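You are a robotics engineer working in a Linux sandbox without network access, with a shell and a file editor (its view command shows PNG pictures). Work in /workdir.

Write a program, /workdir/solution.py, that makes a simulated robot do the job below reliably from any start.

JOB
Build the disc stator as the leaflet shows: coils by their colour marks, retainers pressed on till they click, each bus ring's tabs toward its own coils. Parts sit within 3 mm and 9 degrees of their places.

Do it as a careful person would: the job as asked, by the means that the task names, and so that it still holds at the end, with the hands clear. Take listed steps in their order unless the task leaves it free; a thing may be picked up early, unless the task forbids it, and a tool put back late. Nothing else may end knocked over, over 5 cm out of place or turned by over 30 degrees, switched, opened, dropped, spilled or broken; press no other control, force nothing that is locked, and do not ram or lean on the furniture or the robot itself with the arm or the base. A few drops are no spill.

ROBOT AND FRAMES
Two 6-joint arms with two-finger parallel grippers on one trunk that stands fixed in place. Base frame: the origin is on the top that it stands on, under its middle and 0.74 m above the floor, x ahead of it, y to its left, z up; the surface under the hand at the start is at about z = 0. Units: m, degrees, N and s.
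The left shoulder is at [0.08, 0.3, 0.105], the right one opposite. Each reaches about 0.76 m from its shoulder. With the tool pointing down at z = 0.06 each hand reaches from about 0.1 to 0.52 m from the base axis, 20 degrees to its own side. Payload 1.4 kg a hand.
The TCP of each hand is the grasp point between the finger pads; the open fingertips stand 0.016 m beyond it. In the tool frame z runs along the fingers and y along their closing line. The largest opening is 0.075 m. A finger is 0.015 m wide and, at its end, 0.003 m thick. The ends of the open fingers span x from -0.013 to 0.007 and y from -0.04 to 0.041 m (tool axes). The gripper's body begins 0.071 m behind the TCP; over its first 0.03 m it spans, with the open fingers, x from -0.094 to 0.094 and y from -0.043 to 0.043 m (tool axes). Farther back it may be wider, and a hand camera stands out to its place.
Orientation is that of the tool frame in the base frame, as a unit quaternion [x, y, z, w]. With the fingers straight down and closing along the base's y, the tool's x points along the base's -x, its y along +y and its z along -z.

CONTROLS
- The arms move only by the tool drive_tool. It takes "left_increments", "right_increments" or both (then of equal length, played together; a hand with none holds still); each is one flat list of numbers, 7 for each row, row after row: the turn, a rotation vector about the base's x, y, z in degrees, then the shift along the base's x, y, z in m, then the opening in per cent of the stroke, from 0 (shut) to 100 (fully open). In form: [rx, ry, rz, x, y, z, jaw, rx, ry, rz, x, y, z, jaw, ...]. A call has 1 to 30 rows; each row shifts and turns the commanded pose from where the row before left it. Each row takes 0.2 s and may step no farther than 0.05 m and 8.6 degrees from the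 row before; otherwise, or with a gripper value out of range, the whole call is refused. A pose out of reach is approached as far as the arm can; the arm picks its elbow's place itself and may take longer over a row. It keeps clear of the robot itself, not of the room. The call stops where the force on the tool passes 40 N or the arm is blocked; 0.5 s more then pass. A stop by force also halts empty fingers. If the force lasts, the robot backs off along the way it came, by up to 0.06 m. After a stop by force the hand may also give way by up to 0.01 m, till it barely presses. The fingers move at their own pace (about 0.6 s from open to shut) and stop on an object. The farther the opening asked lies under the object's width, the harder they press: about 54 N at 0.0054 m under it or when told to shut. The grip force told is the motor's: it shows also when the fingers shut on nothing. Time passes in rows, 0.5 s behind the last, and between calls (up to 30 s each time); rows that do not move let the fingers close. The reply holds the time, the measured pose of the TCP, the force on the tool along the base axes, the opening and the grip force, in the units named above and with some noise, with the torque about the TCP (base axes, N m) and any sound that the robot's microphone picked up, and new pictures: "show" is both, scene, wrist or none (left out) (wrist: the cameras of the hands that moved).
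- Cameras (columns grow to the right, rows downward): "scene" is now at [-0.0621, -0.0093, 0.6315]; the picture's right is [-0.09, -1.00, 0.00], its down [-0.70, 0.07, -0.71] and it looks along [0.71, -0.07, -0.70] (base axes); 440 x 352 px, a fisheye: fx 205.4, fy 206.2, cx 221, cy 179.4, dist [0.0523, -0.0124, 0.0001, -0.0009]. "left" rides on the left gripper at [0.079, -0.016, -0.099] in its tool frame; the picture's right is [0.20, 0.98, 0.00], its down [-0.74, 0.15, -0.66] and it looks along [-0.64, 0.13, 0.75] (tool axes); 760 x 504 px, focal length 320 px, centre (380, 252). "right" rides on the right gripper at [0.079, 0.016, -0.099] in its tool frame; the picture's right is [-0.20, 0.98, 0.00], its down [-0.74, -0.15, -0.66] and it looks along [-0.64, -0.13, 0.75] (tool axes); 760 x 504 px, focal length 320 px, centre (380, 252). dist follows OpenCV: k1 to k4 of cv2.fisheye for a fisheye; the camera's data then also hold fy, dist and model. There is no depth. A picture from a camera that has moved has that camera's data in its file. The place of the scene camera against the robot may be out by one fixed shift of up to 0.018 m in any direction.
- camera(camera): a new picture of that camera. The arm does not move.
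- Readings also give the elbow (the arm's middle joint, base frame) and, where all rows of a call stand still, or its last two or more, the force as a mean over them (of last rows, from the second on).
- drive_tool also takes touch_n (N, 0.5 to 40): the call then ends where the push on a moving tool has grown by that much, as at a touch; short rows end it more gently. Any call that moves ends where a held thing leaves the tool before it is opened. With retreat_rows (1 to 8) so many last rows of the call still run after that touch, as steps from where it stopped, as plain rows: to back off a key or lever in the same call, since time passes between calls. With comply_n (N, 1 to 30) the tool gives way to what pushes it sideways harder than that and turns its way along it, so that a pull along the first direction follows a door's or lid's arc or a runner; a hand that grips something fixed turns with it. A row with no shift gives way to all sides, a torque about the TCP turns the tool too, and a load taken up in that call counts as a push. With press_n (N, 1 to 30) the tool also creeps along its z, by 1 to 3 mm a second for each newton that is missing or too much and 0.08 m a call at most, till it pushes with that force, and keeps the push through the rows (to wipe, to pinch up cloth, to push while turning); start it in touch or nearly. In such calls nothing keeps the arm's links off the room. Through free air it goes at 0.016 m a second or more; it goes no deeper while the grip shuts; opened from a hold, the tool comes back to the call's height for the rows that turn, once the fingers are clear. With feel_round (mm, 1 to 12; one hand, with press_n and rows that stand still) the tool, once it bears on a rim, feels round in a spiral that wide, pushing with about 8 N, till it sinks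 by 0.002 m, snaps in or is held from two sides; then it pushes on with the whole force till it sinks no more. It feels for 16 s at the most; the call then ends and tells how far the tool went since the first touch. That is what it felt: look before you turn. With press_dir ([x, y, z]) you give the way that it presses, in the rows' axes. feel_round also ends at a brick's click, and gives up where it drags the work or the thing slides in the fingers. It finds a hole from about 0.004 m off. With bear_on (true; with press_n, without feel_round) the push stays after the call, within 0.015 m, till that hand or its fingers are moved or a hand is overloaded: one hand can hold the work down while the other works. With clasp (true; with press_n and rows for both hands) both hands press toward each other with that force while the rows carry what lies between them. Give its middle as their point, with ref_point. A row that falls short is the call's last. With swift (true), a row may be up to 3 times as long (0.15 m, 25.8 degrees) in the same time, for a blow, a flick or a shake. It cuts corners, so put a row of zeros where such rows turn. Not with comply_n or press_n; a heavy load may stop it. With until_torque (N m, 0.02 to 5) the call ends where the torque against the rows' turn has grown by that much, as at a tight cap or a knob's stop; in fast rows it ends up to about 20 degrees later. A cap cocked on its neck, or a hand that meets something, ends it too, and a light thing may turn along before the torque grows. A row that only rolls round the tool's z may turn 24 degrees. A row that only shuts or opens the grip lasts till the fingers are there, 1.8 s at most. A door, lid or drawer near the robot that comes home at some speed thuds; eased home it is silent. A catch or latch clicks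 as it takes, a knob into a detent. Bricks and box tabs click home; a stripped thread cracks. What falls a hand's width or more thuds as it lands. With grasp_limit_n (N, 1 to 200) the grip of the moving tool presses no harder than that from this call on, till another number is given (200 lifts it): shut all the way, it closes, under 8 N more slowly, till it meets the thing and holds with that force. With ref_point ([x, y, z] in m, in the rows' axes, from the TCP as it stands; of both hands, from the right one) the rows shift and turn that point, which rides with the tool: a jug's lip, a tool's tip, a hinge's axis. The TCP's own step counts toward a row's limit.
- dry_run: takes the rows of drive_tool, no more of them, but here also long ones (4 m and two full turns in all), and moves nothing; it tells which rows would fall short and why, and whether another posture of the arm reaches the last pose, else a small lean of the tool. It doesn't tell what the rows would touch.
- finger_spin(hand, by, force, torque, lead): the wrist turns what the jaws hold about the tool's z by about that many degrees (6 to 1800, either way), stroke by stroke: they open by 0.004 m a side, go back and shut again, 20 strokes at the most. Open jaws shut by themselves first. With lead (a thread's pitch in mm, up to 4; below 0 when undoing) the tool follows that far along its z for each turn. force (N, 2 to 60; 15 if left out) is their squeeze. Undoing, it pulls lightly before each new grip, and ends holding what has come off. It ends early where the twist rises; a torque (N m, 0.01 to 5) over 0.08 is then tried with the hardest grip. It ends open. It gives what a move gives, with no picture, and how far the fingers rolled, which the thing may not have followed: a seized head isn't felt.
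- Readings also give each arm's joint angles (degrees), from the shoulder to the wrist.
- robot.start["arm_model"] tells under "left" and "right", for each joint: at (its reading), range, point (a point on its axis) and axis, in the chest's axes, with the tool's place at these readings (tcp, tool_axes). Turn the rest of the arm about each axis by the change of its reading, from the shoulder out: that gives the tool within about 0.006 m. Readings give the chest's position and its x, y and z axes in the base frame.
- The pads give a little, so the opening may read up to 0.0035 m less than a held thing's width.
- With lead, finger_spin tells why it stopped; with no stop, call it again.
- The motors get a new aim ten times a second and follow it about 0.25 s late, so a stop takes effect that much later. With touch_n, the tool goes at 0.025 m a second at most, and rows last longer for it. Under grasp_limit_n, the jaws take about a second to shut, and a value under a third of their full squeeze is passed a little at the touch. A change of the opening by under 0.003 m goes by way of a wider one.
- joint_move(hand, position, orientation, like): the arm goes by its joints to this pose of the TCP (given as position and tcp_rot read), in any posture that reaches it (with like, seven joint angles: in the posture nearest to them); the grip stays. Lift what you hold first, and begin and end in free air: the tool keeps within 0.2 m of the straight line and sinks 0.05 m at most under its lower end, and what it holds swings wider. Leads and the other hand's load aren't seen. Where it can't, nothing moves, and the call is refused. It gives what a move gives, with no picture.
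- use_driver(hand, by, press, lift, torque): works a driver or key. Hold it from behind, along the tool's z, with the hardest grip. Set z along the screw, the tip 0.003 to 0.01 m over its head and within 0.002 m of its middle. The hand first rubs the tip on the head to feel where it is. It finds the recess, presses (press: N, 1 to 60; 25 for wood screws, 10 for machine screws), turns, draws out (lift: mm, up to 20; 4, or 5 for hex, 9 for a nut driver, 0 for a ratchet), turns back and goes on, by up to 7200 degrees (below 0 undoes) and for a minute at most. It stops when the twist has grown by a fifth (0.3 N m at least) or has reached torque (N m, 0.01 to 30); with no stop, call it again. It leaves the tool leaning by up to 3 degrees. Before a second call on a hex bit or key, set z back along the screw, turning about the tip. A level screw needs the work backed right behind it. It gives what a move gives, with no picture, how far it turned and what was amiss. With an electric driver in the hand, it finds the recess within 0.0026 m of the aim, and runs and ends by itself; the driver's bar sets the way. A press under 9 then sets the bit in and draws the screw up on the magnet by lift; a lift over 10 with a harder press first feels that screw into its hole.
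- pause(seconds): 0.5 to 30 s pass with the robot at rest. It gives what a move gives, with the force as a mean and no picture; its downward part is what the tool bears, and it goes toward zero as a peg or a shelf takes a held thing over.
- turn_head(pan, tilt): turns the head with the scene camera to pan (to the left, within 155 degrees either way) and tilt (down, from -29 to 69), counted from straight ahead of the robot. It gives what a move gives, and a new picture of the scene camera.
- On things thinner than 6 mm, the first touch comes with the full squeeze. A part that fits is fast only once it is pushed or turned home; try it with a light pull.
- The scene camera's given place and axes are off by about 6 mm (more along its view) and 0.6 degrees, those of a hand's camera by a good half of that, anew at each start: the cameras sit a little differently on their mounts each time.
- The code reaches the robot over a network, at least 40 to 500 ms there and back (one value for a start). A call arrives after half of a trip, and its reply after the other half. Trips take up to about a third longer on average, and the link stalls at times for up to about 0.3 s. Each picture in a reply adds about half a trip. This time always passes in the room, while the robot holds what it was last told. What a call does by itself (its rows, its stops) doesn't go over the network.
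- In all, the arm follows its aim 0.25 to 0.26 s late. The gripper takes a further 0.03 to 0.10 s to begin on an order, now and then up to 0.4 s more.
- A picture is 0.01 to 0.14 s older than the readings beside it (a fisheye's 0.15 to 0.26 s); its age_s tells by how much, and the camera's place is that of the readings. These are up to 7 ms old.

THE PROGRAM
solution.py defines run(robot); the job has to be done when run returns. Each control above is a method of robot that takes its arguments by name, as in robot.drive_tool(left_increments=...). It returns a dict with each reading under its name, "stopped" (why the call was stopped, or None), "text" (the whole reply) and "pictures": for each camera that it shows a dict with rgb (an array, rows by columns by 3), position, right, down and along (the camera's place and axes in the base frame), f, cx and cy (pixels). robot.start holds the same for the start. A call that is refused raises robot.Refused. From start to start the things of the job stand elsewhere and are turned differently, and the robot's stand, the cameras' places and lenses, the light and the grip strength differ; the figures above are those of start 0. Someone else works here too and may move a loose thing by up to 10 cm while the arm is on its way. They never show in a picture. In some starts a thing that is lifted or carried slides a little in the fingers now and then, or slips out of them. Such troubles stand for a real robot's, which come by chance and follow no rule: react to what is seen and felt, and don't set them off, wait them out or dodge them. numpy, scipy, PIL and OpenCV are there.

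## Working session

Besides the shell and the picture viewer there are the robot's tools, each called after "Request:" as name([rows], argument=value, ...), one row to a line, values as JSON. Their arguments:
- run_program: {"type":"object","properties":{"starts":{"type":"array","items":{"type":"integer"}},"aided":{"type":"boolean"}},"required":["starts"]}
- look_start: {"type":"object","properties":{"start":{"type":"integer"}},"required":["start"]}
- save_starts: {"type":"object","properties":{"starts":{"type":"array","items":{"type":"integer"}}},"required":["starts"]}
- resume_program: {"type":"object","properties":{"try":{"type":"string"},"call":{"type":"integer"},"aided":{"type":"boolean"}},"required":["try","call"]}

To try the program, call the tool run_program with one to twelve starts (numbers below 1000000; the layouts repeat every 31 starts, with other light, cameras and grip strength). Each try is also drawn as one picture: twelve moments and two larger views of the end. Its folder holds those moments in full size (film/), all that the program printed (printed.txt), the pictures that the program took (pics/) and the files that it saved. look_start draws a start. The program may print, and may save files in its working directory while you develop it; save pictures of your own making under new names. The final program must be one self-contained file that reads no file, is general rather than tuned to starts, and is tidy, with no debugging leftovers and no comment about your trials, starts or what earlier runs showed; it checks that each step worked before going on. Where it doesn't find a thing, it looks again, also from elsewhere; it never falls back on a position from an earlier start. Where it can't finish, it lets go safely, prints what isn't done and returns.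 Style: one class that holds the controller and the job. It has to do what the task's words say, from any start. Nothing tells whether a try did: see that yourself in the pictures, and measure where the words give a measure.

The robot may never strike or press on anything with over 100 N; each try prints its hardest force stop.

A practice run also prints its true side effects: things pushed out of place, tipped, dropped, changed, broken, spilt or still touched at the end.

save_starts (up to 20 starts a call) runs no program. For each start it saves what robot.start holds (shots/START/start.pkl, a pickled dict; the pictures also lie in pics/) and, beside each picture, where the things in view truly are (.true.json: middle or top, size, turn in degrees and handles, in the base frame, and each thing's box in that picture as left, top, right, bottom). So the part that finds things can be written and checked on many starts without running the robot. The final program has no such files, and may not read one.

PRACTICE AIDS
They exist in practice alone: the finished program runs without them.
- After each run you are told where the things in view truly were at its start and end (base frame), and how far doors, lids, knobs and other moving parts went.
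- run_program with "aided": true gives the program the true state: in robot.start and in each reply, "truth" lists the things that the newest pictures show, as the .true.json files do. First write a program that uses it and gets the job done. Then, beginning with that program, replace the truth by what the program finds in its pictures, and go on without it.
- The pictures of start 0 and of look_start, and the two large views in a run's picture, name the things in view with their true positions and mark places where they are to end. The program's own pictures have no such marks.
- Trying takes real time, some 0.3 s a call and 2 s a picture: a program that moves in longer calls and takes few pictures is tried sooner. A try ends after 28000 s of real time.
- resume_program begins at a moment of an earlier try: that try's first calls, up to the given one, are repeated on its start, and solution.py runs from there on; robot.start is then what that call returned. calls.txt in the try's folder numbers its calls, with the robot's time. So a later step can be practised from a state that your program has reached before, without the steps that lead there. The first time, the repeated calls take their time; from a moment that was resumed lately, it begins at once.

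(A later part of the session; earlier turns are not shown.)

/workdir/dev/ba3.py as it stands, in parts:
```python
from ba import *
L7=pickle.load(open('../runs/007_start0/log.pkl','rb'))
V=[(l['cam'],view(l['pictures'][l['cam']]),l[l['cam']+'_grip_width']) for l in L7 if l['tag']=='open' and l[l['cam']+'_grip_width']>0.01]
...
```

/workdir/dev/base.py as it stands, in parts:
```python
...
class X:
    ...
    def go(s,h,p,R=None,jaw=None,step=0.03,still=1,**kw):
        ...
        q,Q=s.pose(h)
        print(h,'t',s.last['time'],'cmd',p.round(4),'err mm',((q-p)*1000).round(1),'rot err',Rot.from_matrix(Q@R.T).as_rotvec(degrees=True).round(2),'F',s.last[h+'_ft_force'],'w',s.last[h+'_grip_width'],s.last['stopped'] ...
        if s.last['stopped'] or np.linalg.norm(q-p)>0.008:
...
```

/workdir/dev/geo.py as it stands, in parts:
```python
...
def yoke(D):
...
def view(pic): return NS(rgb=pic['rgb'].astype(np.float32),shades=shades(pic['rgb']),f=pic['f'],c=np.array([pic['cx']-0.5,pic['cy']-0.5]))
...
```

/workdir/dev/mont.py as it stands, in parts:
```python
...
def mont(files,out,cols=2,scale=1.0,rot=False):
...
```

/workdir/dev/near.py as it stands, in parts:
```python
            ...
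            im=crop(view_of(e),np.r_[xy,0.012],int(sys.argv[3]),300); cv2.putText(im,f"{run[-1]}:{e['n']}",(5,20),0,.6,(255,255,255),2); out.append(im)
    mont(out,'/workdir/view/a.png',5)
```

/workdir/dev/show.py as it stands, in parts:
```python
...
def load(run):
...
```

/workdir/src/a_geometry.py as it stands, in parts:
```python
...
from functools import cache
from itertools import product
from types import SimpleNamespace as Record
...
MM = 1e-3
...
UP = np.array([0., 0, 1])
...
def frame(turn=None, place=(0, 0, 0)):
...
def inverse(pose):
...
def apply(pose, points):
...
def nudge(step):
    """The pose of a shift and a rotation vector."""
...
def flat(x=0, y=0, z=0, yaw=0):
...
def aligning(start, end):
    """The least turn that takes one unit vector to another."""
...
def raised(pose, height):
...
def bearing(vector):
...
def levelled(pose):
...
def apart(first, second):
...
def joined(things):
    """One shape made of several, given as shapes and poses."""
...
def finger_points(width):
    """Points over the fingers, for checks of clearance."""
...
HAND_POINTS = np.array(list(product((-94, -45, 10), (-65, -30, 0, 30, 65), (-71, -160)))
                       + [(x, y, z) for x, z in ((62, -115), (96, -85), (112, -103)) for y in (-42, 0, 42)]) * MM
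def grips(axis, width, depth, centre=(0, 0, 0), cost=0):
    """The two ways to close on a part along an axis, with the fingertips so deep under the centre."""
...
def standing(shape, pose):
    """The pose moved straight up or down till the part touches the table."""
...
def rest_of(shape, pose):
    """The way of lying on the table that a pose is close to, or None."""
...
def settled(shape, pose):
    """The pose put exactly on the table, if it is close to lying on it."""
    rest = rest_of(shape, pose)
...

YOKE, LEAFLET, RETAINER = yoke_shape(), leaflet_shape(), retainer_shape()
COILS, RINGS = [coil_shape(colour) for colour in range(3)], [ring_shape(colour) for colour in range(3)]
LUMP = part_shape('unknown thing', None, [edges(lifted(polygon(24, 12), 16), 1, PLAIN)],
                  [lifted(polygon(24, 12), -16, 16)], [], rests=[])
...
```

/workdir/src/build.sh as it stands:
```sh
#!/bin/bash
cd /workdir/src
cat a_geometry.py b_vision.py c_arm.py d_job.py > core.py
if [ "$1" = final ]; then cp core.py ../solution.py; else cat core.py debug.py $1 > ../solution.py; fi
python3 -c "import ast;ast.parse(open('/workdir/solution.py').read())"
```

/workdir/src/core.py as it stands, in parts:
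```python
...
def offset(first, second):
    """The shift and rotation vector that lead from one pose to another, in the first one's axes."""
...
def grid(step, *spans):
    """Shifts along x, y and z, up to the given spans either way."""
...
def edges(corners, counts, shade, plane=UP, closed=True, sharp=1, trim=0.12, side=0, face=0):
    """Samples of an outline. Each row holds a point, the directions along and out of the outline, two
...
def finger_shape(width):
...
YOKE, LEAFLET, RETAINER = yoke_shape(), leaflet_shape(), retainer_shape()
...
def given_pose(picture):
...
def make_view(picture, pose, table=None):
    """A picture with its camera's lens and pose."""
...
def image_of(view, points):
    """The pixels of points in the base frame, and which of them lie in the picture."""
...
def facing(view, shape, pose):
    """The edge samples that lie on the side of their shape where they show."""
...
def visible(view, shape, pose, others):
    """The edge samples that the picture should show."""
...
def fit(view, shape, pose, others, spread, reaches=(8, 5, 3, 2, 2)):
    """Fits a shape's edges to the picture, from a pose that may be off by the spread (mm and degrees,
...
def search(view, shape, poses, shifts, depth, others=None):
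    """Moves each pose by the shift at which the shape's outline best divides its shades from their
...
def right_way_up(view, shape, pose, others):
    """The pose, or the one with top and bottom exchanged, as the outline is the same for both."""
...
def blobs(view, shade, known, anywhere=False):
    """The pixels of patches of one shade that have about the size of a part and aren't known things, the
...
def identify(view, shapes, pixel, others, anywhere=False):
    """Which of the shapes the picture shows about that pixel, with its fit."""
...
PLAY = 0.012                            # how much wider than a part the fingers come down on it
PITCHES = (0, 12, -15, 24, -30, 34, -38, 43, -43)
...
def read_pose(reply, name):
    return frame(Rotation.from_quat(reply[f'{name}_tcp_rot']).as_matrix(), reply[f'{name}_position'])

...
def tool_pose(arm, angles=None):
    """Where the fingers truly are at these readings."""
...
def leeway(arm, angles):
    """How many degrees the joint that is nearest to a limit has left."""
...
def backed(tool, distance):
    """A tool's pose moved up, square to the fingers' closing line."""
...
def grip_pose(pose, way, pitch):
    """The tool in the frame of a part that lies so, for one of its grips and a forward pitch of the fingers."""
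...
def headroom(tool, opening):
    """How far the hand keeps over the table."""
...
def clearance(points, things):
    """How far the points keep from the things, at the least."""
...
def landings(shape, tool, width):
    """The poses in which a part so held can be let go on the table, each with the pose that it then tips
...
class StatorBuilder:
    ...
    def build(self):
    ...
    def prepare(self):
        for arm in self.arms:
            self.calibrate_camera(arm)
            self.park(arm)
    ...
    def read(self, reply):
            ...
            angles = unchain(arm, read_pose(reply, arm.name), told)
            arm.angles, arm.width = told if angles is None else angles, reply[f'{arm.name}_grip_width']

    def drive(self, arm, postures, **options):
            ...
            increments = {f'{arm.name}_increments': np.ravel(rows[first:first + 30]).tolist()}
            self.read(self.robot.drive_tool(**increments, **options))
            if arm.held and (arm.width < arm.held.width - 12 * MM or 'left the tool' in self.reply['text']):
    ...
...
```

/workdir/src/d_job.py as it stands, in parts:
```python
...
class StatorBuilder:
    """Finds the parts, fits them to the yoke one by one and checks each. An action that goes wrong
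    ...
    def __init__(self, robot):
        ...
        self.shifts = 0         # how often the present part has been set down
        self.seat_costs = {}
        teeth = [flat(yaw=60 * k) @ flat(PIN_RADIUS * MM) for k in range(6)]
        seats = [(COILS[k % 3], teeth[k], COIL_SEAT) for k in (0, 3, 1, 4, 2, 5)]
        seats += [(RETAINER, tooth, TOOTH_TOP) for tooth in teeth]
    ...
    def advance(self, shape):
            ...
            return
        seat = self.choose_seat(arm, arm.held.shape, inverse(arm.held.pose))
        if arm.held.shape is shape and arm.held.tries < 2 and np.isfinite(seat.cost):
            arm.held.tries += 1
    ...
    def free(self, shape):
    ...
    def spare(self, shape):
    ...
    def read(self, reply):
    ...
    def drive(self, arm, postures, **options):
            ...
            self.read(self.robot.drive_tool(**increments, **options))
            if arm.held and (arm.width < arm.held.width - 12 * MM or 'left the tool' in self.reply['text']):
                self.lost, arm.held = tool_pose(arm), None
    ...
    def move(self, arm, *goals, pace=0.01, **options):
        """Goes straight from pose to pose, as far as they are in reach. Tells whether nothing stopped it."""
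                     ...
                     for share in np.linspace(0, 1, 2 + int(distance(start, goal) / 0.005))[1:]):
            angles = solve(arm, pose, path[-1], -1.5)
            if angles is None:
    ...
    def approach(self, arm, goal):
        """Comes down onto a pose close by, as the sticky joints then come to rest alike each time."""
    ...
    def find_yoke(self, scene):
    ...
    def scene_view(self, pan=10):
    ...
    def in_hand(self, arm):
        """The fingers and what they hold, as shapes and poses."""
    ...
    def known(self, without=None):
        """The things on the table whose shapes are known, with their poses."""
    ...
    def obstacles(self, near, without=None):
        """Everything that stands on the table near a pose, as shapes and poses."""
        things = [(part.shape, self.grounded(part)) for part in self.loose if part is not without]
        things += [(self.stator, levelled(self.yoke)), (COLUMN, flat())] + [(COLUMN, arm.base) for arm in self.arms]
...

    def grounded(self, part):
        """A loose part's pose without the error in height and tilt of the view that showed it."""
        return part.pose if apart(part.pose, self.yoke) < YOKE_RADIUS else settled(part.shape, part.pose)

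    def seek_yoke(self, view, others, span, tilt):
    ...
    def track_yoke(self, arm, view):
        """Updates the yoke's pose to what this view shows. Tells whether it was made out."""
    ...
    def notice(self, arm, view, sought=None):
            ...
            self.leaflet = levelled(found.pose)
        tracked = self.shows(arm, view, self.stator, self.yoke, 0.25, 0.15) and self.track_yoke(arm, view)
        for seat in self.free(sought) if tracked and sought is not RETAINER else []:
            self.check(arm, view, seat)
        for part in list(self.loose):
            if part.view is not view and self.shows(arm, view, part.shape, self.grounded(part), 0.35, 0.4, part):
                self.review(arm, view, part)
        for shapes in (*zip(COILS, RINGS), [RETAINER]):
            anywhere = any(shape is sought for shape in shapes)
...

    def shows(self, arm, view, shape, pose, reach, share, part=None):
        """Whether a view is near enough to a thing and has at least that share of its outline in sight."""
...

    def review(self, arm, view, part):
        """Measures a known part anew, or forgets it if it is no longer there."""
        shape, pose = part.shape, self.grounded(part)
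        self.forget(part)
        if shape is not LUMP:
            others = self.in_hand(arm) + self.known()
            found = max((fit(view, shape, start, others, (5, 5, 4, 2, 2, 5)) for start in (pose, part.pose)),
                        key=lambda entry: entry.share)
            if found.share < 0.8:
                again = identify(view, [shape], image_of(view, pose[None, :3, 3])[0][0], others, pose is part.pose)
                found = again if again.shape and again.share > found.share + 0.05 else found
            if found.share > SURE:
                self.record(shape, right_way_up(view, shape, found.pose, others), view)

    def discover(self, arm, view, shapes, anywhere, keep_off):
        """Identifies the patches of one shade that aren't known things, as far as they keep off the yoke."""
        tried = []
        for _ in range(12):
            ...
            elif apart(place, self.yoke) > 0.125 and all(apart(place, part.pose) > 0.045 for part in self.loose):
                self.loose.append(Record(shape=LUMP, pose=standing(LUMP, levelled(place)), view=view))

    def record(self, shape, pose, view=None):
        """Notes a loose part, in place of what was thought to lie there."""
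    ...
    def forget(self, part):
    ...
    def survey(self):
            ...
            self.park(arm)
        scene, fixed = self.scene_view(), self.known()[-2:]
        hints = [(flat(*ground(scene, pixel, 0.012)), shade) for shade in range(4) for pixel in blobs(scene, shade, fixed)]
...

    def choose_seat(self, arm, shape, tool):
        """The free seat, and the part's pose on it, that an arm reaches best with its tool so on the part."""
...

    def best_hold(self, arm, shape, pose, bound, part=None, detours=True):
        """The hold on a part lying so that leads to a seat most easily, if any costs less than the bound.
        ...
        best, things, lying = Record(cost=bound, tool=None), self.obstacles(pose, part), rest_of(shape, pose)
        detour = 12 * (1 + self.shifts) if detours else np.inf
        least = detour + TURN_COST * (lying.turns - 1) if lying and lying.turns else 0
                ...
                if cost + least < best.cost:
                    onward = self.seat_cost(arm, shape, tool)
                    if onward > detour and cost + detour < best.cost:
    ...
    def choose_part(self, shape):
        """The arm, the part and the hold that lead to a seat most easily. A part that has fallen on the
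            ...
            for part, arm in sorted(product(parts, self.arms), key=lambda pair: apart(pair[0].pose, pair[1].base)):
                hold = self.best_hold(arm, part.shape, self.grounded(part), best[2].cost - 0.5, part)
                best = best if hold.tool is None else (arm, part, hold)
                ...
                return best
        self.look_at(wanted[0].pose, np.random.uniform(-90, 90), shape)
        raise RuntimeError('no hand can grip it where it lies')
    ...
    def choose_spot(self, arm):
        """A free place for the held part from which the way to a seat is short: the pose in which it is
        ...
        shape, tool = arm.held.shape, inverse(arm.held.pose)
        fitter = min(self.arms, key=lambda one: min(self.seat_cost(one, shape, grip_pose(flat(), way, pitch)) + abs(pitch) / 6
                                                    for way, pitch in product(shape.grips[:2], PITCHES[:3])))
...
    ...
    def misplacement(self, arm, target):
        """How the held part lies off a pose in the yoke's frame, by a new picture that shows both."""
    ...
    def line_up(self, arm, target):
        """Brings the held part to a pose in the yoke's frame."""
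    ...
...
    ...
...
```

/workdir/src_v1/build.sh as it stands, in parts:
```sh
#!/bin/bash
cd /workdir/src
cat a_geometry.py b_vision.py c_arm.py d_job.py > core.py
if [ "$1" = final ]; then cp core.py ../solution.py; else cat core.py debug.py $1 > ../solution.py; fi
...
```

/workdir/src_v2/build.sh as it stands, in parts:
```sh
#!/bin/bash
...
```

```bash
        places = [flat(x, y) for x, y, _ in grid(0.03, 0.18, 0.45, 0) + (0.29, 0.1, 0)]
        places = sorted((place for place in places if self.is_bare(place, shape, 0.03)),
                        key=lambda place: sum((apart(place, one.base) - 0.28) ** 2 for one in (arm, fitter)))
        for landing in landings(shape, tool, arm.held.width):
            best, count = Record(cost=np.inf), 0
            for place, turn in product(places, (0, 45, -45, 90, -90)):
                place = place @ flat(yaw=bearing(place[:2, 3] - arm.base[:2, 3]) - bearing(-(landing.pose @ tool)[:2, 0]) + turn)
                cost = stroke_strain(arm, place @ landing.pose @ tool, CARRY, [arm.held.width + PLAY], self.obstacles(place), 0.008)
                if cost < min(6, best.cost):
                    cost += min(self.best_hold(one, shape, place @ landing.final, min(best.cost, 200) - cost).cost
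                                for one in self.arms)
                    if cost < best.cost - 0.1:
                        best = Record(cost=cost, pose=place @ landing.pose, final=place @ landing.final)
                    count += 1
                    if best.cost < 2 + count / 3 or count > 40:
                        break
            if count:
                return best
        raise RuntimeError('there is no free place for it')

    # ------------------------------------------------------------ handling

    def refind(self, arm, shape, pose):
        """Looks at the part that lay at that pose; gives it and its pose, turned as it was."""
        view = self.snap(arm)
        self.notice(arm, view)
        options = [(part, part.pose @ flat(yaw=turn) @ flip) for part in self.spare(shape) if part.view is view
                   for turn in range(0, 360, shape.repeat) for flip in [flat()] + [FLIP] * (not len(shape.signs.edges))]
        options = [(part, now) for part, now in options if alike(pose, now, 0.035, 15)]
        if not options:
            self.lost = pose
            raise RuntimeError('it is no longer as it lay')
        return min(options, key=lambda option: np.linalg.norm(offset(pose, option[1]) * (1, 1, 1, 0.01, 0.01, 0.01)))

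    def pick(self, arm, part, hold):
        shape, pose, opening = part.shape, self.grounded(part), hold.width + PLAY
        self.missed.append(pose @ hold.tool)
        arm.opening = STROKE
        self.travel(arm, backed(pose @ hold.tool, HOVER))
        part, pose = self.refind(arm, shape, pose)
        goal = self.grounded(Record(shape=shape, pose=pose)) @ hold.tool
        if np.isinf(strain(arm, goal, [opening], self.obstacles(pose, part), 0.008, -1.5, 0)):
            raise RuntimeError('there is no room for the fingers')
        arm.opening = min(opening, STROKE)
        self.move(arm, backed(pose @ hold.tool, HOVER - 0.008))
        self.move(arm, backed(pose @ hold.tool, MM), touch_n=10)
        for attempt in range(5):
            part, pose = self.refind(arm, shape, pose)
            if alike(pose @ hold.tool, tool_pose(arm), (2 + 0.4 * attempt) * MM, 2.5 + attempt):
                break
            self.approach(arm, pose @ hold.tool)
        else:
            raise RuntimeError('the fingers do not get around it')
        self.set_jaws(arm, 0)
        if abs(arm.width - hold.width + MM) > 4 * MM:
            self.set_jaws(arm, opening)
            raise RuntimeError('the fingers did not close on it')
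        self.forget(part)
        self.missed.pop()
        held = inverse(tool_pose(arm)) @ pose
        held[1, 3] = inverse(hold.tool)[1, 3]
        arm.held = Record(shape=shape, pose=held, width=hold.width, tries=0)
        self.move(arm, backed(tool_pose(arm), HOVER))
        self.track_held(arm, self.snap(arm))

    def release(self, arm, play, lift):
        width, arm.held = arm.held.width, None
        self.set_jaws(arm, width + play)
        self.move(arm, backed(tool_pose(arm), lift))

    def set_down(self, arm):
        """Puts the held part on a bare piece of the table, as nearly upright as the hold allows."""
        held = arm.held
        spot, pose = self.choose_spot(arm), held.pose
        self.travel(arm, raised(spot.pose, CARRY) @ inverse(held.pose))
        view = self.snap(arm)
        self.track_held(arm, view)
        self.notice(arm, view)
        if not self.is_bare(spot.pose, held.shape, 0.015):
            raise RuntimeError('the place chosen for it is taken')
        if not alike(pose, held.pose, 0.01, 8):
            raise RuntimeError('it has shifted in the fingers')
        if self.move(arm, raised(spot.pose, 0.015) @ inverse(held.pose), touch_n=8):
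            self.move(arm, raised(spot.pose, -0.02) @ inverse(held.pose), pace=0.002, touch_n=4)
        self.shifts += 1
        self.lost = spot.final
        self.record(held.shape, tool_pose(arm) @ held.pose @ inverse(spot.pose) @ spot.final)
        self.release(arm, PLAY, HOVER + 0.005)
        self.set_jaws(arm, STROKE)
        self.notice(arm, self.snap(arm))

    def misplacement(self, arm, target):
        """How the held part lies off a pose in the yoke's frame, by a new picture that shows both."""
        view = self.snap(arm)
        if not self.track_held(arm, view):
            raise RuntimeError('it is not made out in the fingers')
        if not self.track_yoke(arm, view):
            raise RuntimeError('the yoke is not made out')
        return offset(self.yoke @ target, tool_pose(arm) @ arm.held.pose)

    def line_up(self, arm, target):
        """Brings the held part to a pose in the yoke's frame."""
        planned = arm.held.pose
        for attempt in range(8):
            error = self.misplacement(arm, target)
            if not alike(planned, arm.held.pose, 0.003, 5):
                raise RuntimeError('it has shifted in the fingers')
            if (np.linalg.norm(error[:2]) < (0.6 + 0.1 * attempt) * MM and abs(error[2]) < 2.5 * MM
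                    and np.abs(error[3:]).max() < np.radians(1.5)):
                return
            left = error * np.r_[[0.25 * (np.linalg.norm(error[:2]) < 2 * MM)] * 2, 0, 0, 0, 0]
            self.approach(arm, self.yoke @ target @ nudge(left) @ inverse(arm.held.pose))

    def press(self, arm, depth, force):
        """Goes down till the push has grown by that force. Tells whether a click was heard."""
        self.move(arm, raised(tool_pose(arm), -depth), pace=0.003, touch_n=force)
        return 'snap' in self.reply['text']

    def insert(self, arm, seat, target):
        """Lowers the held part onto a seat; a retainer is pressed on till it clicks."""
        shape = arm.held.shape
        drop = shape.entry + shape.half + 3 * MM - target[2, 3]
        self.travel(arm, levelled(self.yoke) @ raised(target, drop + 9 * MM) @ inverse(arm.held.pose))
        for _ in range(3):
            self.line_up(arm, raised(target, drop))
            clicked = self.press(arm, drop + 10 * MM, 6)
            height = 0 if clicked else self.misplacement(arm, target)[2]
            for force in (12, 20):
                if shape is RETAINER and not clicked and height < 4.5 * MM:
                    clicked = self.press(arm, 0.02, force)
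            if clicked if shape is RETAINER else height < 4 * MM:
                break
            self.move(arm, raised(tool_pose(arm), drop + 5 * MM - height))
        else:
            raise RuntimeError('it does not go onto its seat')
        self.release(arm, 6 * MM, drop + 9 * MM)
        view = self.snap(arm)
        self.track_yoke(arm, view)
        if not self.check(arm, view, seat, shape is RETAINER):
            self.lost = self.yoke
            raise RuntimeError('it is not seen on its seat')

    def check(self, arm, view, seat, clicked=False):
        """Counts a seat as filled if the view shows its part on it, or if that has clicked home."""
        target = self.yoke @ seat.pose
        found = fit(view, seat.shape, target, self.in_hand(arm) + [(self.stator, self.yoke)], (1, 1, 5, 2, 2, 3))
        seen = found.share > 0.55 and found.count >= 25 and alike(target, found.pose, 3 * MM, 6)
        if seen or clicked:
            self.seats = [other for other in self.seats if other is not seat]
            self.loose = [part for part in self.loose if distance(part.pose, target) > 0.01]
            pose = inverse(self.yoke) @ found.pose if seen else seat.pose
            self.stator = joined([(self.stator, flat()), (seat.shape, flat(*pose[:2, 3], seat.pose[2, 3], bearing(pose[:2, 0])))])
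        return seen or clicked


def run(robot):
    StatorBuilder(robot).build()
EOF
python3 - <<'EOF'
import re
p='/workdir/src/c_arm.py'; s=open(p).read()
s=s.replace('''def solve(arm, goal, near=None):
    """The readings at which the fingers truly have that pose, or None if it is out of reach."""''','''def solve(arm, goal, near=None, margin=0):
    """The readings at which the fingers truly have that pose, or None if the joints' limits leave no such margin."""''').replace("leeway(arm, angles - arm.bias) > 0 else","leeway(arm, angles - arm.bias) > margin else")
s=s.replace('''def landings(''','''def strain(arm, pose, openings, things, room, margin=0, least=MM):
    """How awkward a pose is for an arm: 0 with that much room all round, infinite if it can't be taken."""
    angles = solve(arm, pose, None, margin) if headroom(pose, openings[-1]) > least else None
    if angles is None:
        return np.inf
    points = apply(pose, np.vstack([HAND_POINTS] + [finger_points(opening) for opening in openings]))
    gap = min(clearance(points, things), 2 * points[:len(HAND_POINTS), 2].min())
    return np.inf if gap < least else max(0, 1 - leeway(arm, angles) / 10) * 2 + max(0, 1 - gap / room) * 8


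def stroke_strain(arm, pose, lift, openings, things, room):
    """The strain of coming down onto a pose from so much higher."""
    low = strain(arm, pose, openings, things, room)
    return low if np.isinf(low) else low + strain(arm, backed(pose, lift), openings, things, room)


def landings(''')
open(p,'w').write(s)
p='/workdir/src/a_geometry.py'; s=open(p).read()
s=s.replace('''def pointing(''','''def distance(first, second):
    return np.linalg.norm(first[:3, 3] - second[:3, 3])


def alike(first, second, shift, degrees):
    """Whether two poses differ by less than that along and about each axis."""
    return (np.abs(offset(first, second)) < np.repeat([shift, np.radians(degrees)], 3)).all()


def pointing(''',1)
s=s.replace("COIL_SEAT = 12.1\n","COIL_SEAT = 12.1\nYOKE_RADIUS = 0.09\n")
s=s.replace('''    exact = standing(shape, pose @ aligning(rest.up, pose[2, :3])) if rest else pose
    return exact if abs(exact[2, 3] - pose[2, 3]) < 9 * MM else pose''','''    return standing(shape, pose @ aligning(rest.up, pose[2, :3])) if rest else pose''')
open(p,'w').write(s)
p='/workdir/src/b_vision.py'; s=open(p).read()
s=s.replace("def ramp(","SURE = 0.62     # the share of a part's outline that a picture must confirm\n\n\ndef ramp(",1).replace("share=0.62)","share=SURE)")
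open(p,'w').write(s)
EOF
./build.sh final; python3 -m pyflakes core.py 2>&1 | head
```

```text
python3.13: No module named pyflakes
```

```bash
cd /workdir/src; python3 - <<'EOF'
p='/workdir/src/d_job.py'; s=open(p).read()
def rep(a,b,n=1):
    global s
    assert s.count(a)>=1,a
    s=s.replace(a,b) if n==0 else s.replace(a,b,n)
rep("        self.seat_costs = {}\n        teeth","        self.seat_costs = {}\n        self.sides = cycle((80, -80, 0))\n        teeth")
rep("seat = self.choose_seat(arm, arm.held.shape, inverse(arm.held.pose))\n        if arm.held.shape is shape and arm.held.tries < 2 and np.isfinite(seat.cost):",
    "seat = self.choose_seat(arm, arm.held.shape, inverse(arm.held.pose), arm.held.width)\n        if arm.held.shape is shape and arm.held.tries < 2 and np.isfinite(seat.cost):")
rep("(arm.width < arm.held.width - 12 * MM or","(arm.width < 5 * MM or")
rep("""[(part.shape, self.grounded(part)) for part in self.loose if part is not without]""","""[(part.shape, self.grounded(part.shape, part.pose)) for part in self.loose if part is not without]""")
rep('''    def grounded(self, part):
        """A loose part's pose without the error in height and tilt of the view that showed it."""
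        return part.pose if apart(part.pose, self.yoke) < YOKE_RADIUS else settled(part.shape, part.pose)
''','''    def on_table(self, shape, pose):
        """Whether a loose part lies on the table alone."""
        return apart(pose, self.yoke) > YOKE_RADIUS and rest_of(shape, pose) is not None

    def grounded(self, shape, pose):
        """A loose part's pose without the error in height and tilt of the view that showed it."""
        return settled(shape, pose) if self.on_table(shape, pose) else pose
''')
rep('''        tracked = self.shows(arm, view, self.stator, self.yoke, 0.25, 0.15) and self.track_yoke(arm, view)
        for seat in self.free(sought) if tracked and sought is not RETAINER else []:
            self.check(arm, view, seat)
        for part in list(self.loose):
            if part.view is not view and self.shows(arm, view, part.shape, self.grounded(part), 0.35, 0.4, part):
                self.review(arm, view, part)
''','''        tracked = apart(self.yoke, view.pose) < 0.25 and image_of(view, self.yoke[None, :3, 3])[1] and self.track_yoke(arm, view)
        if tracked and sought is not RETAINER:
            for seat in self.free(sought):
                self.check(arm, view, seat)
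        for part in list(self.loose):
            if apart(part.pose, view.pose) < 0.35:
                self.review(arm, view, part)
''')
a=s.index("    def shows("); b=s.index("    def discover(")
s=s[:a]+'''    def review(self, arm, view, part):
        """Measures a known part anew, or forgets it, if the view shows enough of its place."""
        shape, pose, others = part.shape, self.grounded(part.shape, part.pose), self.in_hand(arm) + self.known(part)
        if len(visible(view, shape, pose, others)) < 0.4 * len(facing(view, shape, pose)):
            return
        self.forget(part)
        if shape is not LUMP:
            found = max((fit(view, shape, start, others, (5, 5, 4, 2, 2, 5)) for start in (pose, part.pose)),
                        key=lambda entry: entry.share)
            if found.share < 0.8:
                pixel = image_of(view, pose[None, :3, 3])[0][0]
                again = identify(view, [shape], pixel, others, not self.on_table(shape, pose))
                found = again if again.shape and again.share > found.share + 0.05 else found
            if found.share > SURE:
                self.record(shape, right_way_up(view, shape, found.pose, others), view)

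'''+s[b:]
rep("""self.loose.append(Record(shape=LUMP, pose=standing(LUMP, levelled(place)), view=view))""","""self.loose.append(Record(shape=LUMP, pose=standing(LUMP, place), view=view))""")
rep("scene, fixed = self.scene_view(), self.known()[-2:]","scene, fixed = self.scene_view(), [(self.stator, self.yoke), (LEAFLET, self.leaflet)]")
a=s.index("    def choose_seat("); b=s.index("    def best_hold(")
s=s[:a]+'''    def seat_strain(self, arm, shape, target, tool, lenient=False):
        """The strain of lowering a part, with the tool so on it, to a pose in the yoke's frame."""
        if tool[2, 2] > -np.cos(np.radians(27)):
            return np.inf
        lift, width = shape.entry + shape.half + 12 * MM - target[2, 3], shape.grips[0].width
        return stroke_strain(arm, levelled(self.yoke) @ target @ tool, lift, (width, width + 6 * MM),
                             self.obstacles(self.yoke), 2.8 * MM, lenient)

    def choose_seat(self, arm, shape, tool, width):
        """The free seat, and the part's pose on it, that an arm reaches best with its tool so on the part."""
        best = Record(cost=np.inf)
        for seat, turn in product(self.free(shape), range(0, 360, shape.repeat)):
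            if width == shape.grips[0].width and best.cost > 0.5:
                cost = self.seat_strain(arm, shape, seat.pose @ flat(yaw=turn), tool)
                best = Record(cost=cost, seat=seat, pose=seat.pose @ flat(yaw=turn)) if cost < best.cost else best
        return best

    def seat_cost(self, arm, shape, tool, width):
        """The cost of the best seat, which is the same for all holds that the part's symmetry makes alike."""
        tool = flat(yaw=-((bearing(tool[:2, 1]) + 1) // shape.repeat * shape.repeat)) @ tool
        key = arm.name, shape.name, *tool.round(3).ravel()
        if key not in self.seat_costs:
            self.seat_costs[key] = self.choose_seat(arm, shape, tool, width).cost + 3 * apart(arm.base, self.yoke)
        return self.seat_costs[key]

'''+s[b:]
rep("part=None, detours=True):","part=None):")
rep("12 * (1 + self.shifts) if detours else np.inf","12 * (1 + self.shifts)")
rep("onward = self.seat_cost(arm, shape, tool)","onward = self.seat_cost(arm, shape, tool, way.width)")
rep("self.best_hold(arm, part.shape, self.grounded(part), best","self.best_hold(arm, part.shape, self.grounded(part.shape, part.pose), best")
rep("np.random.uniform(-90, 90)","next(self.sides)")
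rep('''        fitter = min(self.arms, key=lambda one: min(self.seat_cost(one, shape, grip_pose(flat(), way, pitch)) + abs(pitch) / 6
                                                    for way, pitch in product(shape.grips[:2], PITCHES[:3])))
''','''        fitter = min(self.arms, key=lambda one: min(self.seat_cost(one, shape, grip_pose(flat(), way, pitch), way.width)
                                                    for way, pitch in product(shape.grips[:2], PITCHES[:3])))
''')
rep("shape, pose, opening = part.shape, self.grounded(part), hold.width + PLAY","shape, pose, opening = part.shape, self.grounded(part.shape, part.pose), hold.width + PLAY")
rep('''        goal = self.grounded(Record(shape=shape, pose=pose)) @ hold.tool
        if np.isinf(strain(arm, goal, [opening], self.obstacles(pose, part), 0.008, -1.5, 0)):''','''        if np.isinf(strain(arm, self.grounded(shape, pose) @ hold.tool, [opening], self.obstacles(pose, part), MM, True)):''')
a=s.index("    def line_up("); b=s.index("    def press(")
s=s[:a]+'''    def line_up(self, arm, target, height):
        """Brings the held part so high over a pose in the yoke's frame."""
        above = raised(target, height)
        for attempt in range(12):
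            error = self.misplacement(arm, above)
            if np.isinf(self.seat_strain(arm, arm.held.shape, target, inverse(arm.held.pose), True)):
                raise RuntimeError('it has shifted in the fingers')
            if (np.linalg.norm(error[:2]) < (0.6 + 0.1 * attempt) * MM and abs(error[2]) < 2.5 * MM
                    and np.abs(error[3:]).max() < np.radians(1.5 + 0.15 * attempt)):
                return
            left = error * np.r_[[0.25 * (np.linalg.norm(error[:2]) < 2 * MM)] * 2, 0, 0, 0, 0]
            self.approach(arm, self.yoke @ above @ nudge(left) @ inverse(arm.held.pose))
        raise RuntimeError('it does not line up with its seat')

'''+s[b:]
rep("self.line_up(arm, raised(target, drop))","self.line_up(arm, target, drop)")
rep('''            self.move(arm, raised(tool_pose(arm), drop + 5 * MM - height))
''','''            fast = not self.move(arm, raised(tool_pose(arm), drop + 5 * MM - height), touch_n=10)
            if fast and height < 4.5 * MM:
                break
''')
rep("solve(arm, pose, path[-1], -1.5)","solve(arm, pose, path[-1], True)")
open(p,'w').write(s)

p='/workdir/src/c_arm.py'; s=open(p).read()
rep('''def solve(arm, goal, near=None, margin=0):
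    """The readings at which the fingers truly have that pose, or None if the joints' limits leave no such margin."""''','''def solve(arm, goal, near=None, lenient=False):
    """The readings at which the fingers truly have that pose, or None if it is out of reach. Plans keep
    a margin that a lenient check, made on the way, does without."""''')
rep("> margin else","> -1.5 * lenient else")
a=s.index("def strain("); b=s.index("def landings(")
s=s[:a]+'''def strain(arm, pose, openings, things, room, lenient=False):
    """How awkward a pose is for an arm: 0 with that much room all round, infinite if it can't be taken."""
    least = 0 if lenient else MM
    angles = solve(arm, pose, None, lenient) if headroom(pose, openings[-1]) > least else None
    if angles is None:
        return np.inf
    points = apply(pose, np.vstack([HAND_POINTS] + [finger_points(opening) for opening in openings]))
    gap = min(clearance(points, things), points[:len(HAND_POINTS), 2].min())
    return np.inf if gap < least else max(0, 1 - leeway(arm, angles) / 10) * 2 + max(0, 1 - gap / room) * 8


def stroke_strain(arm, pose, lift, *terms):
    """The strain of coming down onto a pose from so much higher."""
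    low = strain(arm, pose, *terms)
    return low if np.isinf(low) else low + strain(arm, backed(pose, lift), *terms)


'''+s[b:]
open(p,'w').write(s)
p='/workdir/src/a_geometry.py'; s=open(p).read()
rep("from itertools import product","from itertools import cycle, product")
rep('''    """The pose put exactly on the table, if it is close to lying on it."""
    rest = rest_of(shape, pose)
    return standing(shape, pose @ aligning(rest.up, pose[2, :3])) if rest else pose''','''    """A pose that is close to lying on the table, put exactly on it."""
    return standing(shape, pose @ aligning(rest_of(shape, pose).up, pose[2, :3]))''')
open(p,'w').write(s)
EOF
./build.sh final
cat > ../dev/t_plan.py <<'EOF'
import pickle,time,json,sys
exec(open('/workdir/src/core.py').read())
np.set_printoptions(suppress=True,linewidth=200,precision=2)
def truth(s):
    th={}
    for c in ['scene','left','right']:
        for t in json.load(open(f'/workdir/shots/{s}/pics/000_{c}.true.json'))['things']: th[(t['name'],tuple(t['centre']))]=t
    return list(th.values())
class R:
    Refused=KeyError
S={x.name:x for x in COILS+RINGS}; S['coil retainer']=RETAINER
def setup(s,seed=None,tumble=0):
    r=R(); r.start=pickle.load(open(f'/workdir/shots/{s}/start.pkl','rb')); b=StatorBuilder(r)
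    b.leaflet=flat(0.9,0); g=np.random.default_rng((seed or 0)*100+s)
    for t in truth(s):
        p=flat(*t['centre'][:2],yaw=t['yaw'])
        if 'yoke' in t['name']: b.yoke=p
        elif 'leaf' in t['name']: b.leaflet=flat(*t['centre'][:2],yaw=t['yaw']+90)@flat(-0.0965)
        elif t['name'] in S:
            sh=S[t['name']]; up=UP
            if g.random()<tumble: up=sh.rests[g.choice([1,-1]) if sh is RETAINER else g.integers(len(sh.rests))].up
            b.loose.append(Record(shape=sh,pose=standing(sh,p@aligning(up,UP)),view=None))
    if b.yoke is None:
        p=r.start['pictures']['scene']; b.yoke=b.find_yoke(make_view(p,given_pose(p)))
    if seed is not None:
        for a in b.arms: a.bias=np.radians(g.normal(size=6)*[.6,.6,1,2.5,2,2])
    return b
def play(b):
    msg=[]; worst=0
    while b.seats:
        shape=b.seats[0].shape; b.shifts=0; b.missed=[]
        if not b.spare(shape): b.seats=[x for x in b.seats if x.shape is not shape]; msg.append('-'); continue
        for n in range(8):
            b.seat_costs={}; b.look_at=lambda *a:None; t=time.time()
            try: arm,part,hold=b.choose_part(shape)
            except RuntimeError as e:
                msg.append('\n  FAIL %s %s\n'%(shape.name,[(p.pose[:2,3]*1e3,p.pose[2,:3]) for p in b.spare(shape)])); b.seats=[x for x in b.seats if x.shape is not shape]; break
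            worst=max(worst,time.time()-t); t=time.time()
            b.forget(part); pitch=np.degrees(np.arcsin(-(part.pose@hold.tool)[2,0]))
            arm.held=Record(shape=part.shape,pose=inverse(hold.tool),width=hold.width)
            seat=b.choose_seat(arm,part.shape,hold.tool,hold.width)
            tag=('!' if part.shape is not shape else '')+arm.name[0]+('%.0f'%pitch if abs(pitch)>1 else '')+('(%.0f)'%hold.cost if hold.cost>8 else '')
            if np.isinf(seat.cost) or part.shape is not shape:
                spot=b.choose_spot(arm); b.record(part.shape,spot.final); b.shifts+=1; msg.append(tag+'>'); arm.held=None
                worst=max(worst,time.time()-t)
            else:
                b.seats=[o for o in b.seats if o is not seat.seat]; b.stator=joined([(b.stator,flat()),(shape,seat.pose)]); msg.append(tag+('[%.0f]'%seat.cost if seat.cost>3 else '')+' '); arm.held=None
                break
        else: msg.append('LOOP'); b.seats=b.seats[1:]
    return ''.join(msg),worst
if __name__=='__main__':
  seed=int(sys.argv[1]); tumble=float(sys.argv[2])
  for s in eval(sys.argv[3]):
    b=setup(s,seed,tumble); t=time.time(); m,w=play(b)
    print(s,m,'%.0fs worst %.1f'%(time.time()-t,w),flush=True)
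EOF
cd ../dev; export OMP_NUM_THREADS=1; (timeout 500 python3 t_plan.py 1 0 "range(0,31,2)" > p1.txt 2>&1 &) ; timeout 500 python3 t_plan.py 1 0 "range(1,31,2)" > p2.txt 2>&1; sleep 5; cat p1.txt p2.txt
```

```text
0 l l(13)>l l -l l l l r r r24 r24 r12 r-15(11)[4] l12[4]  9s worst 1.3
2 l l(12)>l l l-15(17)>l l -r l r l l r24 r r(10)[5] l24(9)[4]  10s worst 1.7
4 l l(12)>l l l12 l l l l r r l r24 r r12(9)[5] r12[4]  6s worst 1.1
6 l l12(16)>l l l-15(17)>l l -r r l r l l r12 r[4] l[4]  8s worst 1.4
8 l l l l l l(12)>l r r l l l r r r[5] r12[4]  8s worst 1.5
10 l l l l l l(18)>l l l l l l r24 r12 r(10)[6] r12[4]  10s worst 2.2
12 l l(18)>l l l l l l l l l r12 r24 r43(29)>l r(12)>l[4] r24(9)[4]  14s worst 2.6
14 l l l l-15 l l(18)>l l l l r12 r r24 r12 r12(12)[5] r12[4]  13s worst 2.7
16 l l l l l l(12)>l l l l l l -r(12)>l r(12)>l[4] r(12)>l[4]  12s worst 2.6
18 l l l l l -l l r r r12 r12 r12 r[5] r12[4]  6s worst 1.0
20 l l(12)>l l -l l l l l l l l-15 r(12)>l r(12)>l[4] r(15)>l[4]  15s worst 2.8
22 l l l l l l l l l l r r r34(26)>l r12(12)[5] r12[4]  13s worst 3.3
24 l l -l l l l l l l l-15 r24 r(12)>l[4] l24(8)[4]  11s worst 2.3
26 l l24(26)>l l l24 l l(14)>l l l r r r12 r24 r r(10)[5] l[4]  9s worst 1.8
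28 l l l l12(23)>l l l l l r r l r12 r12 r(11)[6] l12[4]  9s worst 1.7
30 l l l l l -l l l r r r24 r12 r-15(11)[4] l12[4]  12s worst 2.6
1 l l24 l l l l l l l r12 r r24 r24 r-15(11)[4] r12(10)[4]  12s worst 3.1
3 l l-15(9) l l12 l -l l r l l l24 r-15(8) r-15(12)[5] l24(8)[4]  9s worst 2.1
5 l l l l-38(26)>l l -r l l r l12 r24 r12 r(10)[6] r12(11)[5]  11s worst 2.2
7 l -l l l l(13)>l l l l l l l-15 r(12)>l r(12)>l[4] l12(10)[4]  12s worst 2.4
9 l l-15(9) l l l l l l r r l-15 r24 r12 r-15(20)>l[4] r12[4]  11s worst 1.8
11 l l(12)>l l l12 l l l l l r12 l-15 r12 r12 r(12)>l[4] l[4]  14s worst 3.0
13 l l(12)>l l l43(31)>l l l12 l l l l l l l-15 r(13)>l[4] l[4]  6s worst 0.9
15 l l l l l -r l l r l-15 r24 r12 r(10)[6] r12(9)[4]  8s worst 1.6
17 l l24 l l12 l -l l l l l l r12 r24(12)[4] l12[4]  13s worst 3.0
19 l l l l l l l l r12 l-15 r24 l24 r12 r-15(11)[4] r12(8)[5]  14s worst 2.8
21 l l l12 -l l l l l r r l-15 r12 r-15(11)[4] r12[4]  9s worst 1.4
23 l l l l12 l l l l l l l r12 r24(9) r(12)>l[4] l[4]  13s worst 2.9
25 l l l l-15 l l(13)>l l l r r l-15 r24 r12 r(10)[5] r12[4]  9s worst 1.8
27 l l l l l l(12)>l l l l l r12 r24 r12 r-15(11)[4] l24(9)[4]  13s worst 3.1
29 l l12(16)>l l l l l r r r l l r12 r12 r[4] r(13)[6]  8s worst 1.2
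```

```bash
cd /workdir/dev; export OMP_NUM_THREADS=1; (timeout 550 python3 t_plan.py 2 0.5 "range(0,8,2)" > p1.txt 2>&1 &) ; timeout 550 python3 t_plan.py 2 0.5 "range(1,8,2)" > p2.txt 2>&1; sleep 5; cat p1.txt p2.txt
```

```text
0 l l(13)>l l -l l(94)>l-38(83)>l-38(58)>l r r r-38(28)>l r-38(28)>l r43(67)>r34(40)>l r43(67)>r34(40)>l r12 r[5] l12[4]  45s worst 7.7
2 l34(34)>l l-30(37)>l l-15(17)>l l34(35)>l l -r l l34(28)>l r(52)>l34(40)>l r43(67)>r34(40)>l r43(67)>r34(40)>l r12 r-15(10)[4] l24(9)[4]  45s worst 8.6
4 l l(12)>l l l(60)>l34(46)>l l l34(34)>l r l-38(28)>l r-38(28)>l r(52)>l34(40)>l r43(67)>r34(40)>l l43(67)>l34(40)>l r12 r12(9)[6] r12[4]  43s worst 8.6
1 l l24 l l34(71)>l-38(46)>l l l-26(31)>l l l r r-38(28)>l r43(67)>r34(40)>l r43(67)>r34(40)>l r12 r(10)[6] r12(10)[4]  36s worst 8.2
3 l l(12)>l l12 l-26(29)>l l -l l r-38(28)>l r-38(28)>l r43(67)>r34(40)>l r43(67)>r34(40)>l r24(9) r-15(12)[5] l24(8)[4]  31s worst 7.6
5 l l34(35)>l l l-30(69)>l34(46)>l l-26(31)>l -r l l r r(52)>l34(40)>l r43(67)>r34(40)>l r12 r12(12)[5] r12(12)[5]  36s worst 8.6
7 l34(34)>l -l l(58)>l34(46)>l l l(12)>l l l l l-38(28)>l r43(67)>r34(40)>l l43(67)>l34(40)>l r(12)>l r(12)>l[4] l12(10)[4]  37s worst 9.4
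```

```bash
cd /workdir/src; cat > debug.py <<'EOF'


# ======== development logging ========
import pickle as _pk, time as _tm, functools as _ft
np.set_printoptions(suppress=True, linewidth=220, precision=2)
_S = Record(n=0, depth=0, pics=[], last=None, t0=_tm.time(), quiet=0)
_F = open('dbg.txt', 'w'); _print = print
def _p(*a): _print('  ' * _S.depth + ' '.join(str(x) for x in a), file=_F, flush=True)
def print(*a):
    _p(*a)
    if not a[0].startswith('Fitted'): _print(f'#{_S.n}', *a)
def _o(e): return str(np.r_[e[:3] * 1e3, np.degrees(e[3:])].round(2))
def _w(T): return str(np.r_[T[:3, 3] * 1e3, bearing(T[:2, 0]), np.degrees(np.arccos(np.clip(T[2, 2], -1, 1)))].round(1))
class _Robot:
    def __init__(s, r): s.r = r; s.start = r.start; s.Refused = r.Refused
    def __getattr__(s, k):
        def f(**kw):
            _S.n += 1
            out = getattr(s.r, k)(**kw)
            extra = [l for l in out['text'].split('\n') if not l.startswith(('left_', 'right_', 'time', 'chest', 'head', 'left joints', 'right joints'))]
            if k == 'drive_tool' and extra:
                h = 'left' if 'left_increments' in kw else 'right'
                _p(f'#{_S.n}', {a: b for a, b in kw.items() if 'incr' not in a}, 'F', out[h + '_ft_force'], 'z', out[h + '_position'][2], 'w', out[h + '_grip_width'], ' | '.join(extra).replace('the force on the tool changed by as much as was asked; the commanded pose now lies on the row\'s line, as far along as the tool got', 'TOUCH')[:230])
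            if 'truth' in out: _S.truth = out['truth']
            return out
        return f
def _wrap(name, before=None, after=None, nest=False):
    g = getattr(StatorBuilder, name)
    @_ft.wraps(g)
    def f(self, *a, **k):
        t = _tm.process_time(); st = before(self, *a, **k) if before else None
        _S.depth += nest
        try: r = g(self, *a, **k)
        finally: _S.depth -= nest
        _S.dt = _tm.process_time() - t
        if after: after(self, r, st, *a, **k)
        return r
    setattr(StatorBuilder, name, f)
_fit = fit
def fit(view, shape, pose, others, spread, *a):
    _S.last = r = _fit(view, shape, pose, others, spread, *a)
    if hasattr(view, 'log'): view.log.append((getattr(shape, 'name', 'leaflet' if shape is LEAFLET else 'yoke'), pose, r.pose, r.share, r.count))
    return r
def _snap(self, v, st, arm):
    v.log = []; v.n = _S.n
    _S.pics.append(dict(n=_S.n, hand=arm.name, pose=v.pose, table=v.table, tool=tool_pose(arm), width=arm.width, log=v.log, yoke=self.yoke, angles=arm.angles, leaflet=self.leaflet,
                        held=arm.held and (arm.held.shape.name, arm.held.pose), fitted=list(_S.fitted), loose=[(p.shape.name, p.pose) for p in self.loose]))
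_S.fitted = []
_wrap('snap', after=_snap)
_wrap('calibrate_camera', after=lambda s, r, st, arm: _p('camera', arm.name, _o(offset(arm.mount, arm.eye)), _S.last.share))
_wrap('adjust', after=lambda s, r, st, arm, sg, *a: _p('adjust', arm.name, len(sg), 'share %.2f %d' % (_S.last.share, _S.last.count), 'rms %.2f' % np.sqrt(np.mean(r[:-15] ** 2)), np.degrees(arm.bias), _o(offset(np.eye(4), arm.tip)), _w(s.yoke)))
_wrap('survey', lambda s, *a: _p('survey'), lambda s, r, st, *a: _p('leaflet', _w(s.leaflet), *['\n    ' + p.shape.name + _w(p.pose) for p in s.loose]), 1)
_wrap('look_at', lambda s, t, turn=0, sought=None: _p(f'#{_S.n} look', _w(t), turn, sought and sought.name))
def _nt(s, r, st, arm, v, *a):
    gone = [p for p in st if not any(q.shape is p.shape and distance(p.pose, q.pose) < 0.02 for q in s.loose)]
    new = [p for p in s.loose if not any(q.shape is p.shape and distance(p.pose, q.pose) < 0.02 and abs(p.pose[2, 2] - q.pose[2, 2]) < 0.1 for q in st)]
    _S.pics[-1]['after'] = [(p.shape.name, p.pose) for p in s.loose if p.view is v]
    if gone or new or _S.dt > 2: _p(f'  #{_S.n} notice cpu {_S.dt:.1f}', *['-' + p.shape.name + _w(p.pose) for p in gone], *['+' + p.shape.name + _w(p.pose) for p in new])
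_wrap('notice', lambda s, *a: list(s.loose), _nt)
_wrap('choose_part', after=lambda s, r, st, *a: _p(f'#{_S.n} t={s.reply["time"]} choose', r[0].name, r[1].shape.name, _w(r[1].pose), 'pitch %.0f' % np.degrees(np.arcsin(-(r[1].pose @ r[2].tool)[2, 0])), 'w', r[2].width, 'cost %.1f cpu %.1f' % (r[2].cost, _S.dt)))
_wrap('choose_spot', after=lambda s, r, st, arm: _p('spot', _w(r.pose), '->', _w(r.final), 'pitch %.0f' % np.degrees(np.arcsin(-(r.pose @ inverse(arm.held.pose))[2, 0])), 'cost %.1f cpu %.1f' % (r.cost, _S.dt)))
_wrap('pick', nest=1)
_wrap('refind', after=lambda s, r, st, arm, *a: _p(f'#{_S.n} refind', _w(r[1]), 'tool', _w(tool_pose(arm)), 'cpu %.1f' % _S.dt))
def _best(v, name): return '%.2f %d' % max([(l[3], l[4]) for l in v.log if l[0] == name] or [(0, 0)])
_wrap('track_held', lambda s, arm, v, *a: arm.held.pose, lambda s, r, st, arm, v, *a: _p(f'#{_S.n} held', _o(offset(st, arm.held.pose)), _best(v, arm.held.shape.name), 'w', arm.width, '' if r else 'NOT SEEN'))
def _ty(s, r, st, arm, v):
    m = ''
    if arm.held and getattr(_S, 'seat', None) is not None: m = 'ERR ' + _o(offset(s.yoke @ _S.seat, tool_pose(arm) @ arm.held.pose))
    if arm.held or not r or _S.dt > 0.5: _p(f'   #{_S.n} yoke', _w(s.yoke), '%.2f %d' % (_S.last.share, _S.last.count), m, '' if r else 'NOT SEEN', 'cpu %.1f' % _S.dt)
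_wrap('track_yoke', after=_ty)
def _ins(s, arm, seat, target): _S.seat = target; _p(f'#{_S.n} insert', arm.name, 'seat', _w(target), 'held', _w(inverse(arm.held.pose)))
_wrap('insert', _ins, nest=1)
_wrap('set_down', lambda s, *a: _p(f'#{_S.n} set down'), nest=1)
def _ck(s, r, st, arm, v, seat, *a):
    _p(f'#{_S.n} CHECK {r} {_S.last.share:.2f} {_S.last.count}', _o(offset(s.yoke @ seat.pose, _S.last.pose)))
    if r: _S.fitted.append((seat.shape.name, seat.pose))
_wrap('check', after=_ck)
def run(robot):
    try: StatorBuilder(_Robot(robot)).build()
    finally:
        _pk.dump(_S.pics, open('log.pkl', 'wb')); print('cpu %.0f real %.0f' % (_tm.process_time(), _tm.time() - _S.t0))
EOF
./build.sh
cat > ../dev/show.py <<'EOF'
import sys,pickle,json,glob,os,time
exec(open('/workdir/src/core.py').read())
sys.path.insert(0,'/workdir/dev'); from mont import mont
from PIL import Image
np.set_printoptions(suppress=True,linewidth=200,precision=2)
SH={x.name:x for x in COILS+RINGS+[RETAINER,LUMP]}; SH['yoke']=YOKE; SH['leaflet']=LEAFLET
W=lambda T:np.r_[T[:3, 3] * 1e3, bearing(T[:2, 0]), np.degrees(np.arccos(np.clip(T[2, 2],-1,1)))].round(1)
def load(run):
    d=glob.glob(f'/workdir/runs/{run}')[0]; L=pickle.load(open(d+'/log.pkl','rb'))
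    files={h:sorted((f for f in glob.glob(f'{d}/pics/*_{h}.json') if not os.path.basename(f).startswith('000') and 'true' not in f),key=lambda f:int(os.path.basename(f).split('_')[0])) for h in('left','right')}
    for h in files:
        E=[e for e in L if e['hand']==h]
        for e,f in zip(E,files[h][len(files[h])-len(E):]): e['file']=f[:-5]
    return {e['n']:e for e in L}
def view_of(e):
    j=json.load(open(e['file']+'.json')); j['rgb']=np.array(Image.open(e['file']+'.png').convert('RGB'))
    return make_view(j,e['pose'],e['table'])
def stator_of(e): return joined([(YOKE,flat())]+[(SH[a],p) for a,p in e['fitted']])
def crop(v,centre,half,size,draw=()):
    c=image_of(v,centre[None])[0][0] if len(centre)==3 else np.array(centre); k=size/(2*half)
    M=np.array([[k,0,size/2-k*c[0]],[0,k,size/2-k*c[1]]]); im=cv2.warpAffine(v.rgb.astype(np.uint8),M,(size,size),flags=cv2.INTER_CUBIC)
    for sh,po,col,*o in draw:
        rows=visible(v,sh,po,o[0] if o else [])
        for u in (image_of(v,apply(po,rows[:,:3]))[0] if len(rows) else []): cv2.circle(im,tuple(((u-c)*k*4+size*2).round().astype(int)),4,col,-1,cv2.LINE_AA,2)
    return im
if __name__=='__main__':
    L=load(sys.argv[1]); half=int(sys.argv[2]); out=[]
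    for n in sys.argv[3:]:
        plain=n.endswith('p'); e=L[int(n.strip('p'))]; v=view_of(e); F=[(finger_shape(e['width']),e['tool'])]
        best={}
        for a,p,q,s,c in e['log']:
            k=(a,)+tuple((q[:2,3]/0.03).round()) if a!='yoke' else (a,)
            if a!='leaflet' and (k not in best or s>best[k][1]): best[k]=(q,s,c)
        print(n,[(k[0],round(s,2),c) for k,(q,s,c) in best.items() if s>.4])
        dr=[] if plain else [(stator_of(e) if k[0]=='yoke' else SH[k[0]],q,(0,255,0) if s>.62 else (255,0,255),F) for k,(q,s,c) in best.items() if s>.4]
        if half: im=crop(v,apply(e['tool'],np.array([0,0,0.02])),half,400,dr)
        else: im=crop(v,(380,380),380,640,dr)[:425]
        cv2.putText(im,n,(5,20),0,.7,(255,255,255),2); out.append(im)
    mont(out,'/workdir/view/a.png',min(len(out),2 if not half else 3 if len(out) in(5,6,9) else 4))
EOF
cat > ../dev/t_scene.py <<'EOF'
import sys; sys.path.insert(0,'/workdir/dev')
from show import *
out=[]
for run in sys.argv[1:]:
    d=glob.glob(f'/workdir/runs/{run}')[0]; f=sorted(glob.glob(d+'/pics/*_scene.json'))[2][:-5]
    j=json.load(open(f+'.json')); j['rgb']=np.array(Image.open(f+'.png').convert('RGB')); v=make_view(j,given_pose(j))
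    im=cv2.resize(j['rgb'],None,fx=1.5,fy=1.5,interpolation=cv2.INTER_CUBIC)
    b=Record(); t=time.time(); y=StatorBuilder.find_yoke(b,v)
    s,l=search(v, LEAFLET, [flat(0.58, 0.1, yaw=yaw) for yaw in range(-24, 25, 2)], grid(0.007, 0.15, 0.35, 0), 0.01)[0]
    print(run,W(y),W(l),s,time.time()-t,search(v,YOKE,[y],grid(1,0,0,0),0.007)[0][0])
    for k in range(4):
        for b in blobs(v,k,[(YOKE,y),(LEAFLET,l)]):
            cv2.circle(im,tuple((b*1.5+.5).round().astype(int)),10,[(255,0,0),(255,255,0),(0,128,255),(255,255,255)][k],1)
    for sh,po in((YOKE,y),(LEAFLET,l)):
        for u in image_of(v,apply(po,sh.edges[::3,:3]))[0]: cv2.circle(im,tuple((u*1.5+.5).round().astype(int)),0,(0,255,0),-1)
    out.append(im[80:])
mont(out,'/workdir/view/a.png',2)
EOF
cd ../dev; python3 t_scene.py 015_start1 015_start13 015_start12 015_start9
```

```text
015_start1 [318.  88.   0.  90.   0.] [545.  72.   0.  -2.   0.] 0.8327918847401937 1.6356737613677979 0.712670226877132
015_start13 [322. 280.   0.  92.   0.] [517. 163.   0.  -4.   0.] 0.7838916530211767 1.3738925457000732 0.7108682258209834
015_start12 [322. 132.   0.  90.   0.] [538. 163.   0.  -4.   0.] 0.8602305948734283 1.3534903526306152 0.7533001547708409
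015_start9 [334.  98.   0.  90.   0.] [496.  58.   0.   4.   0.] 0.820259670416514 1.390885353088379 0.7565097303983445
```

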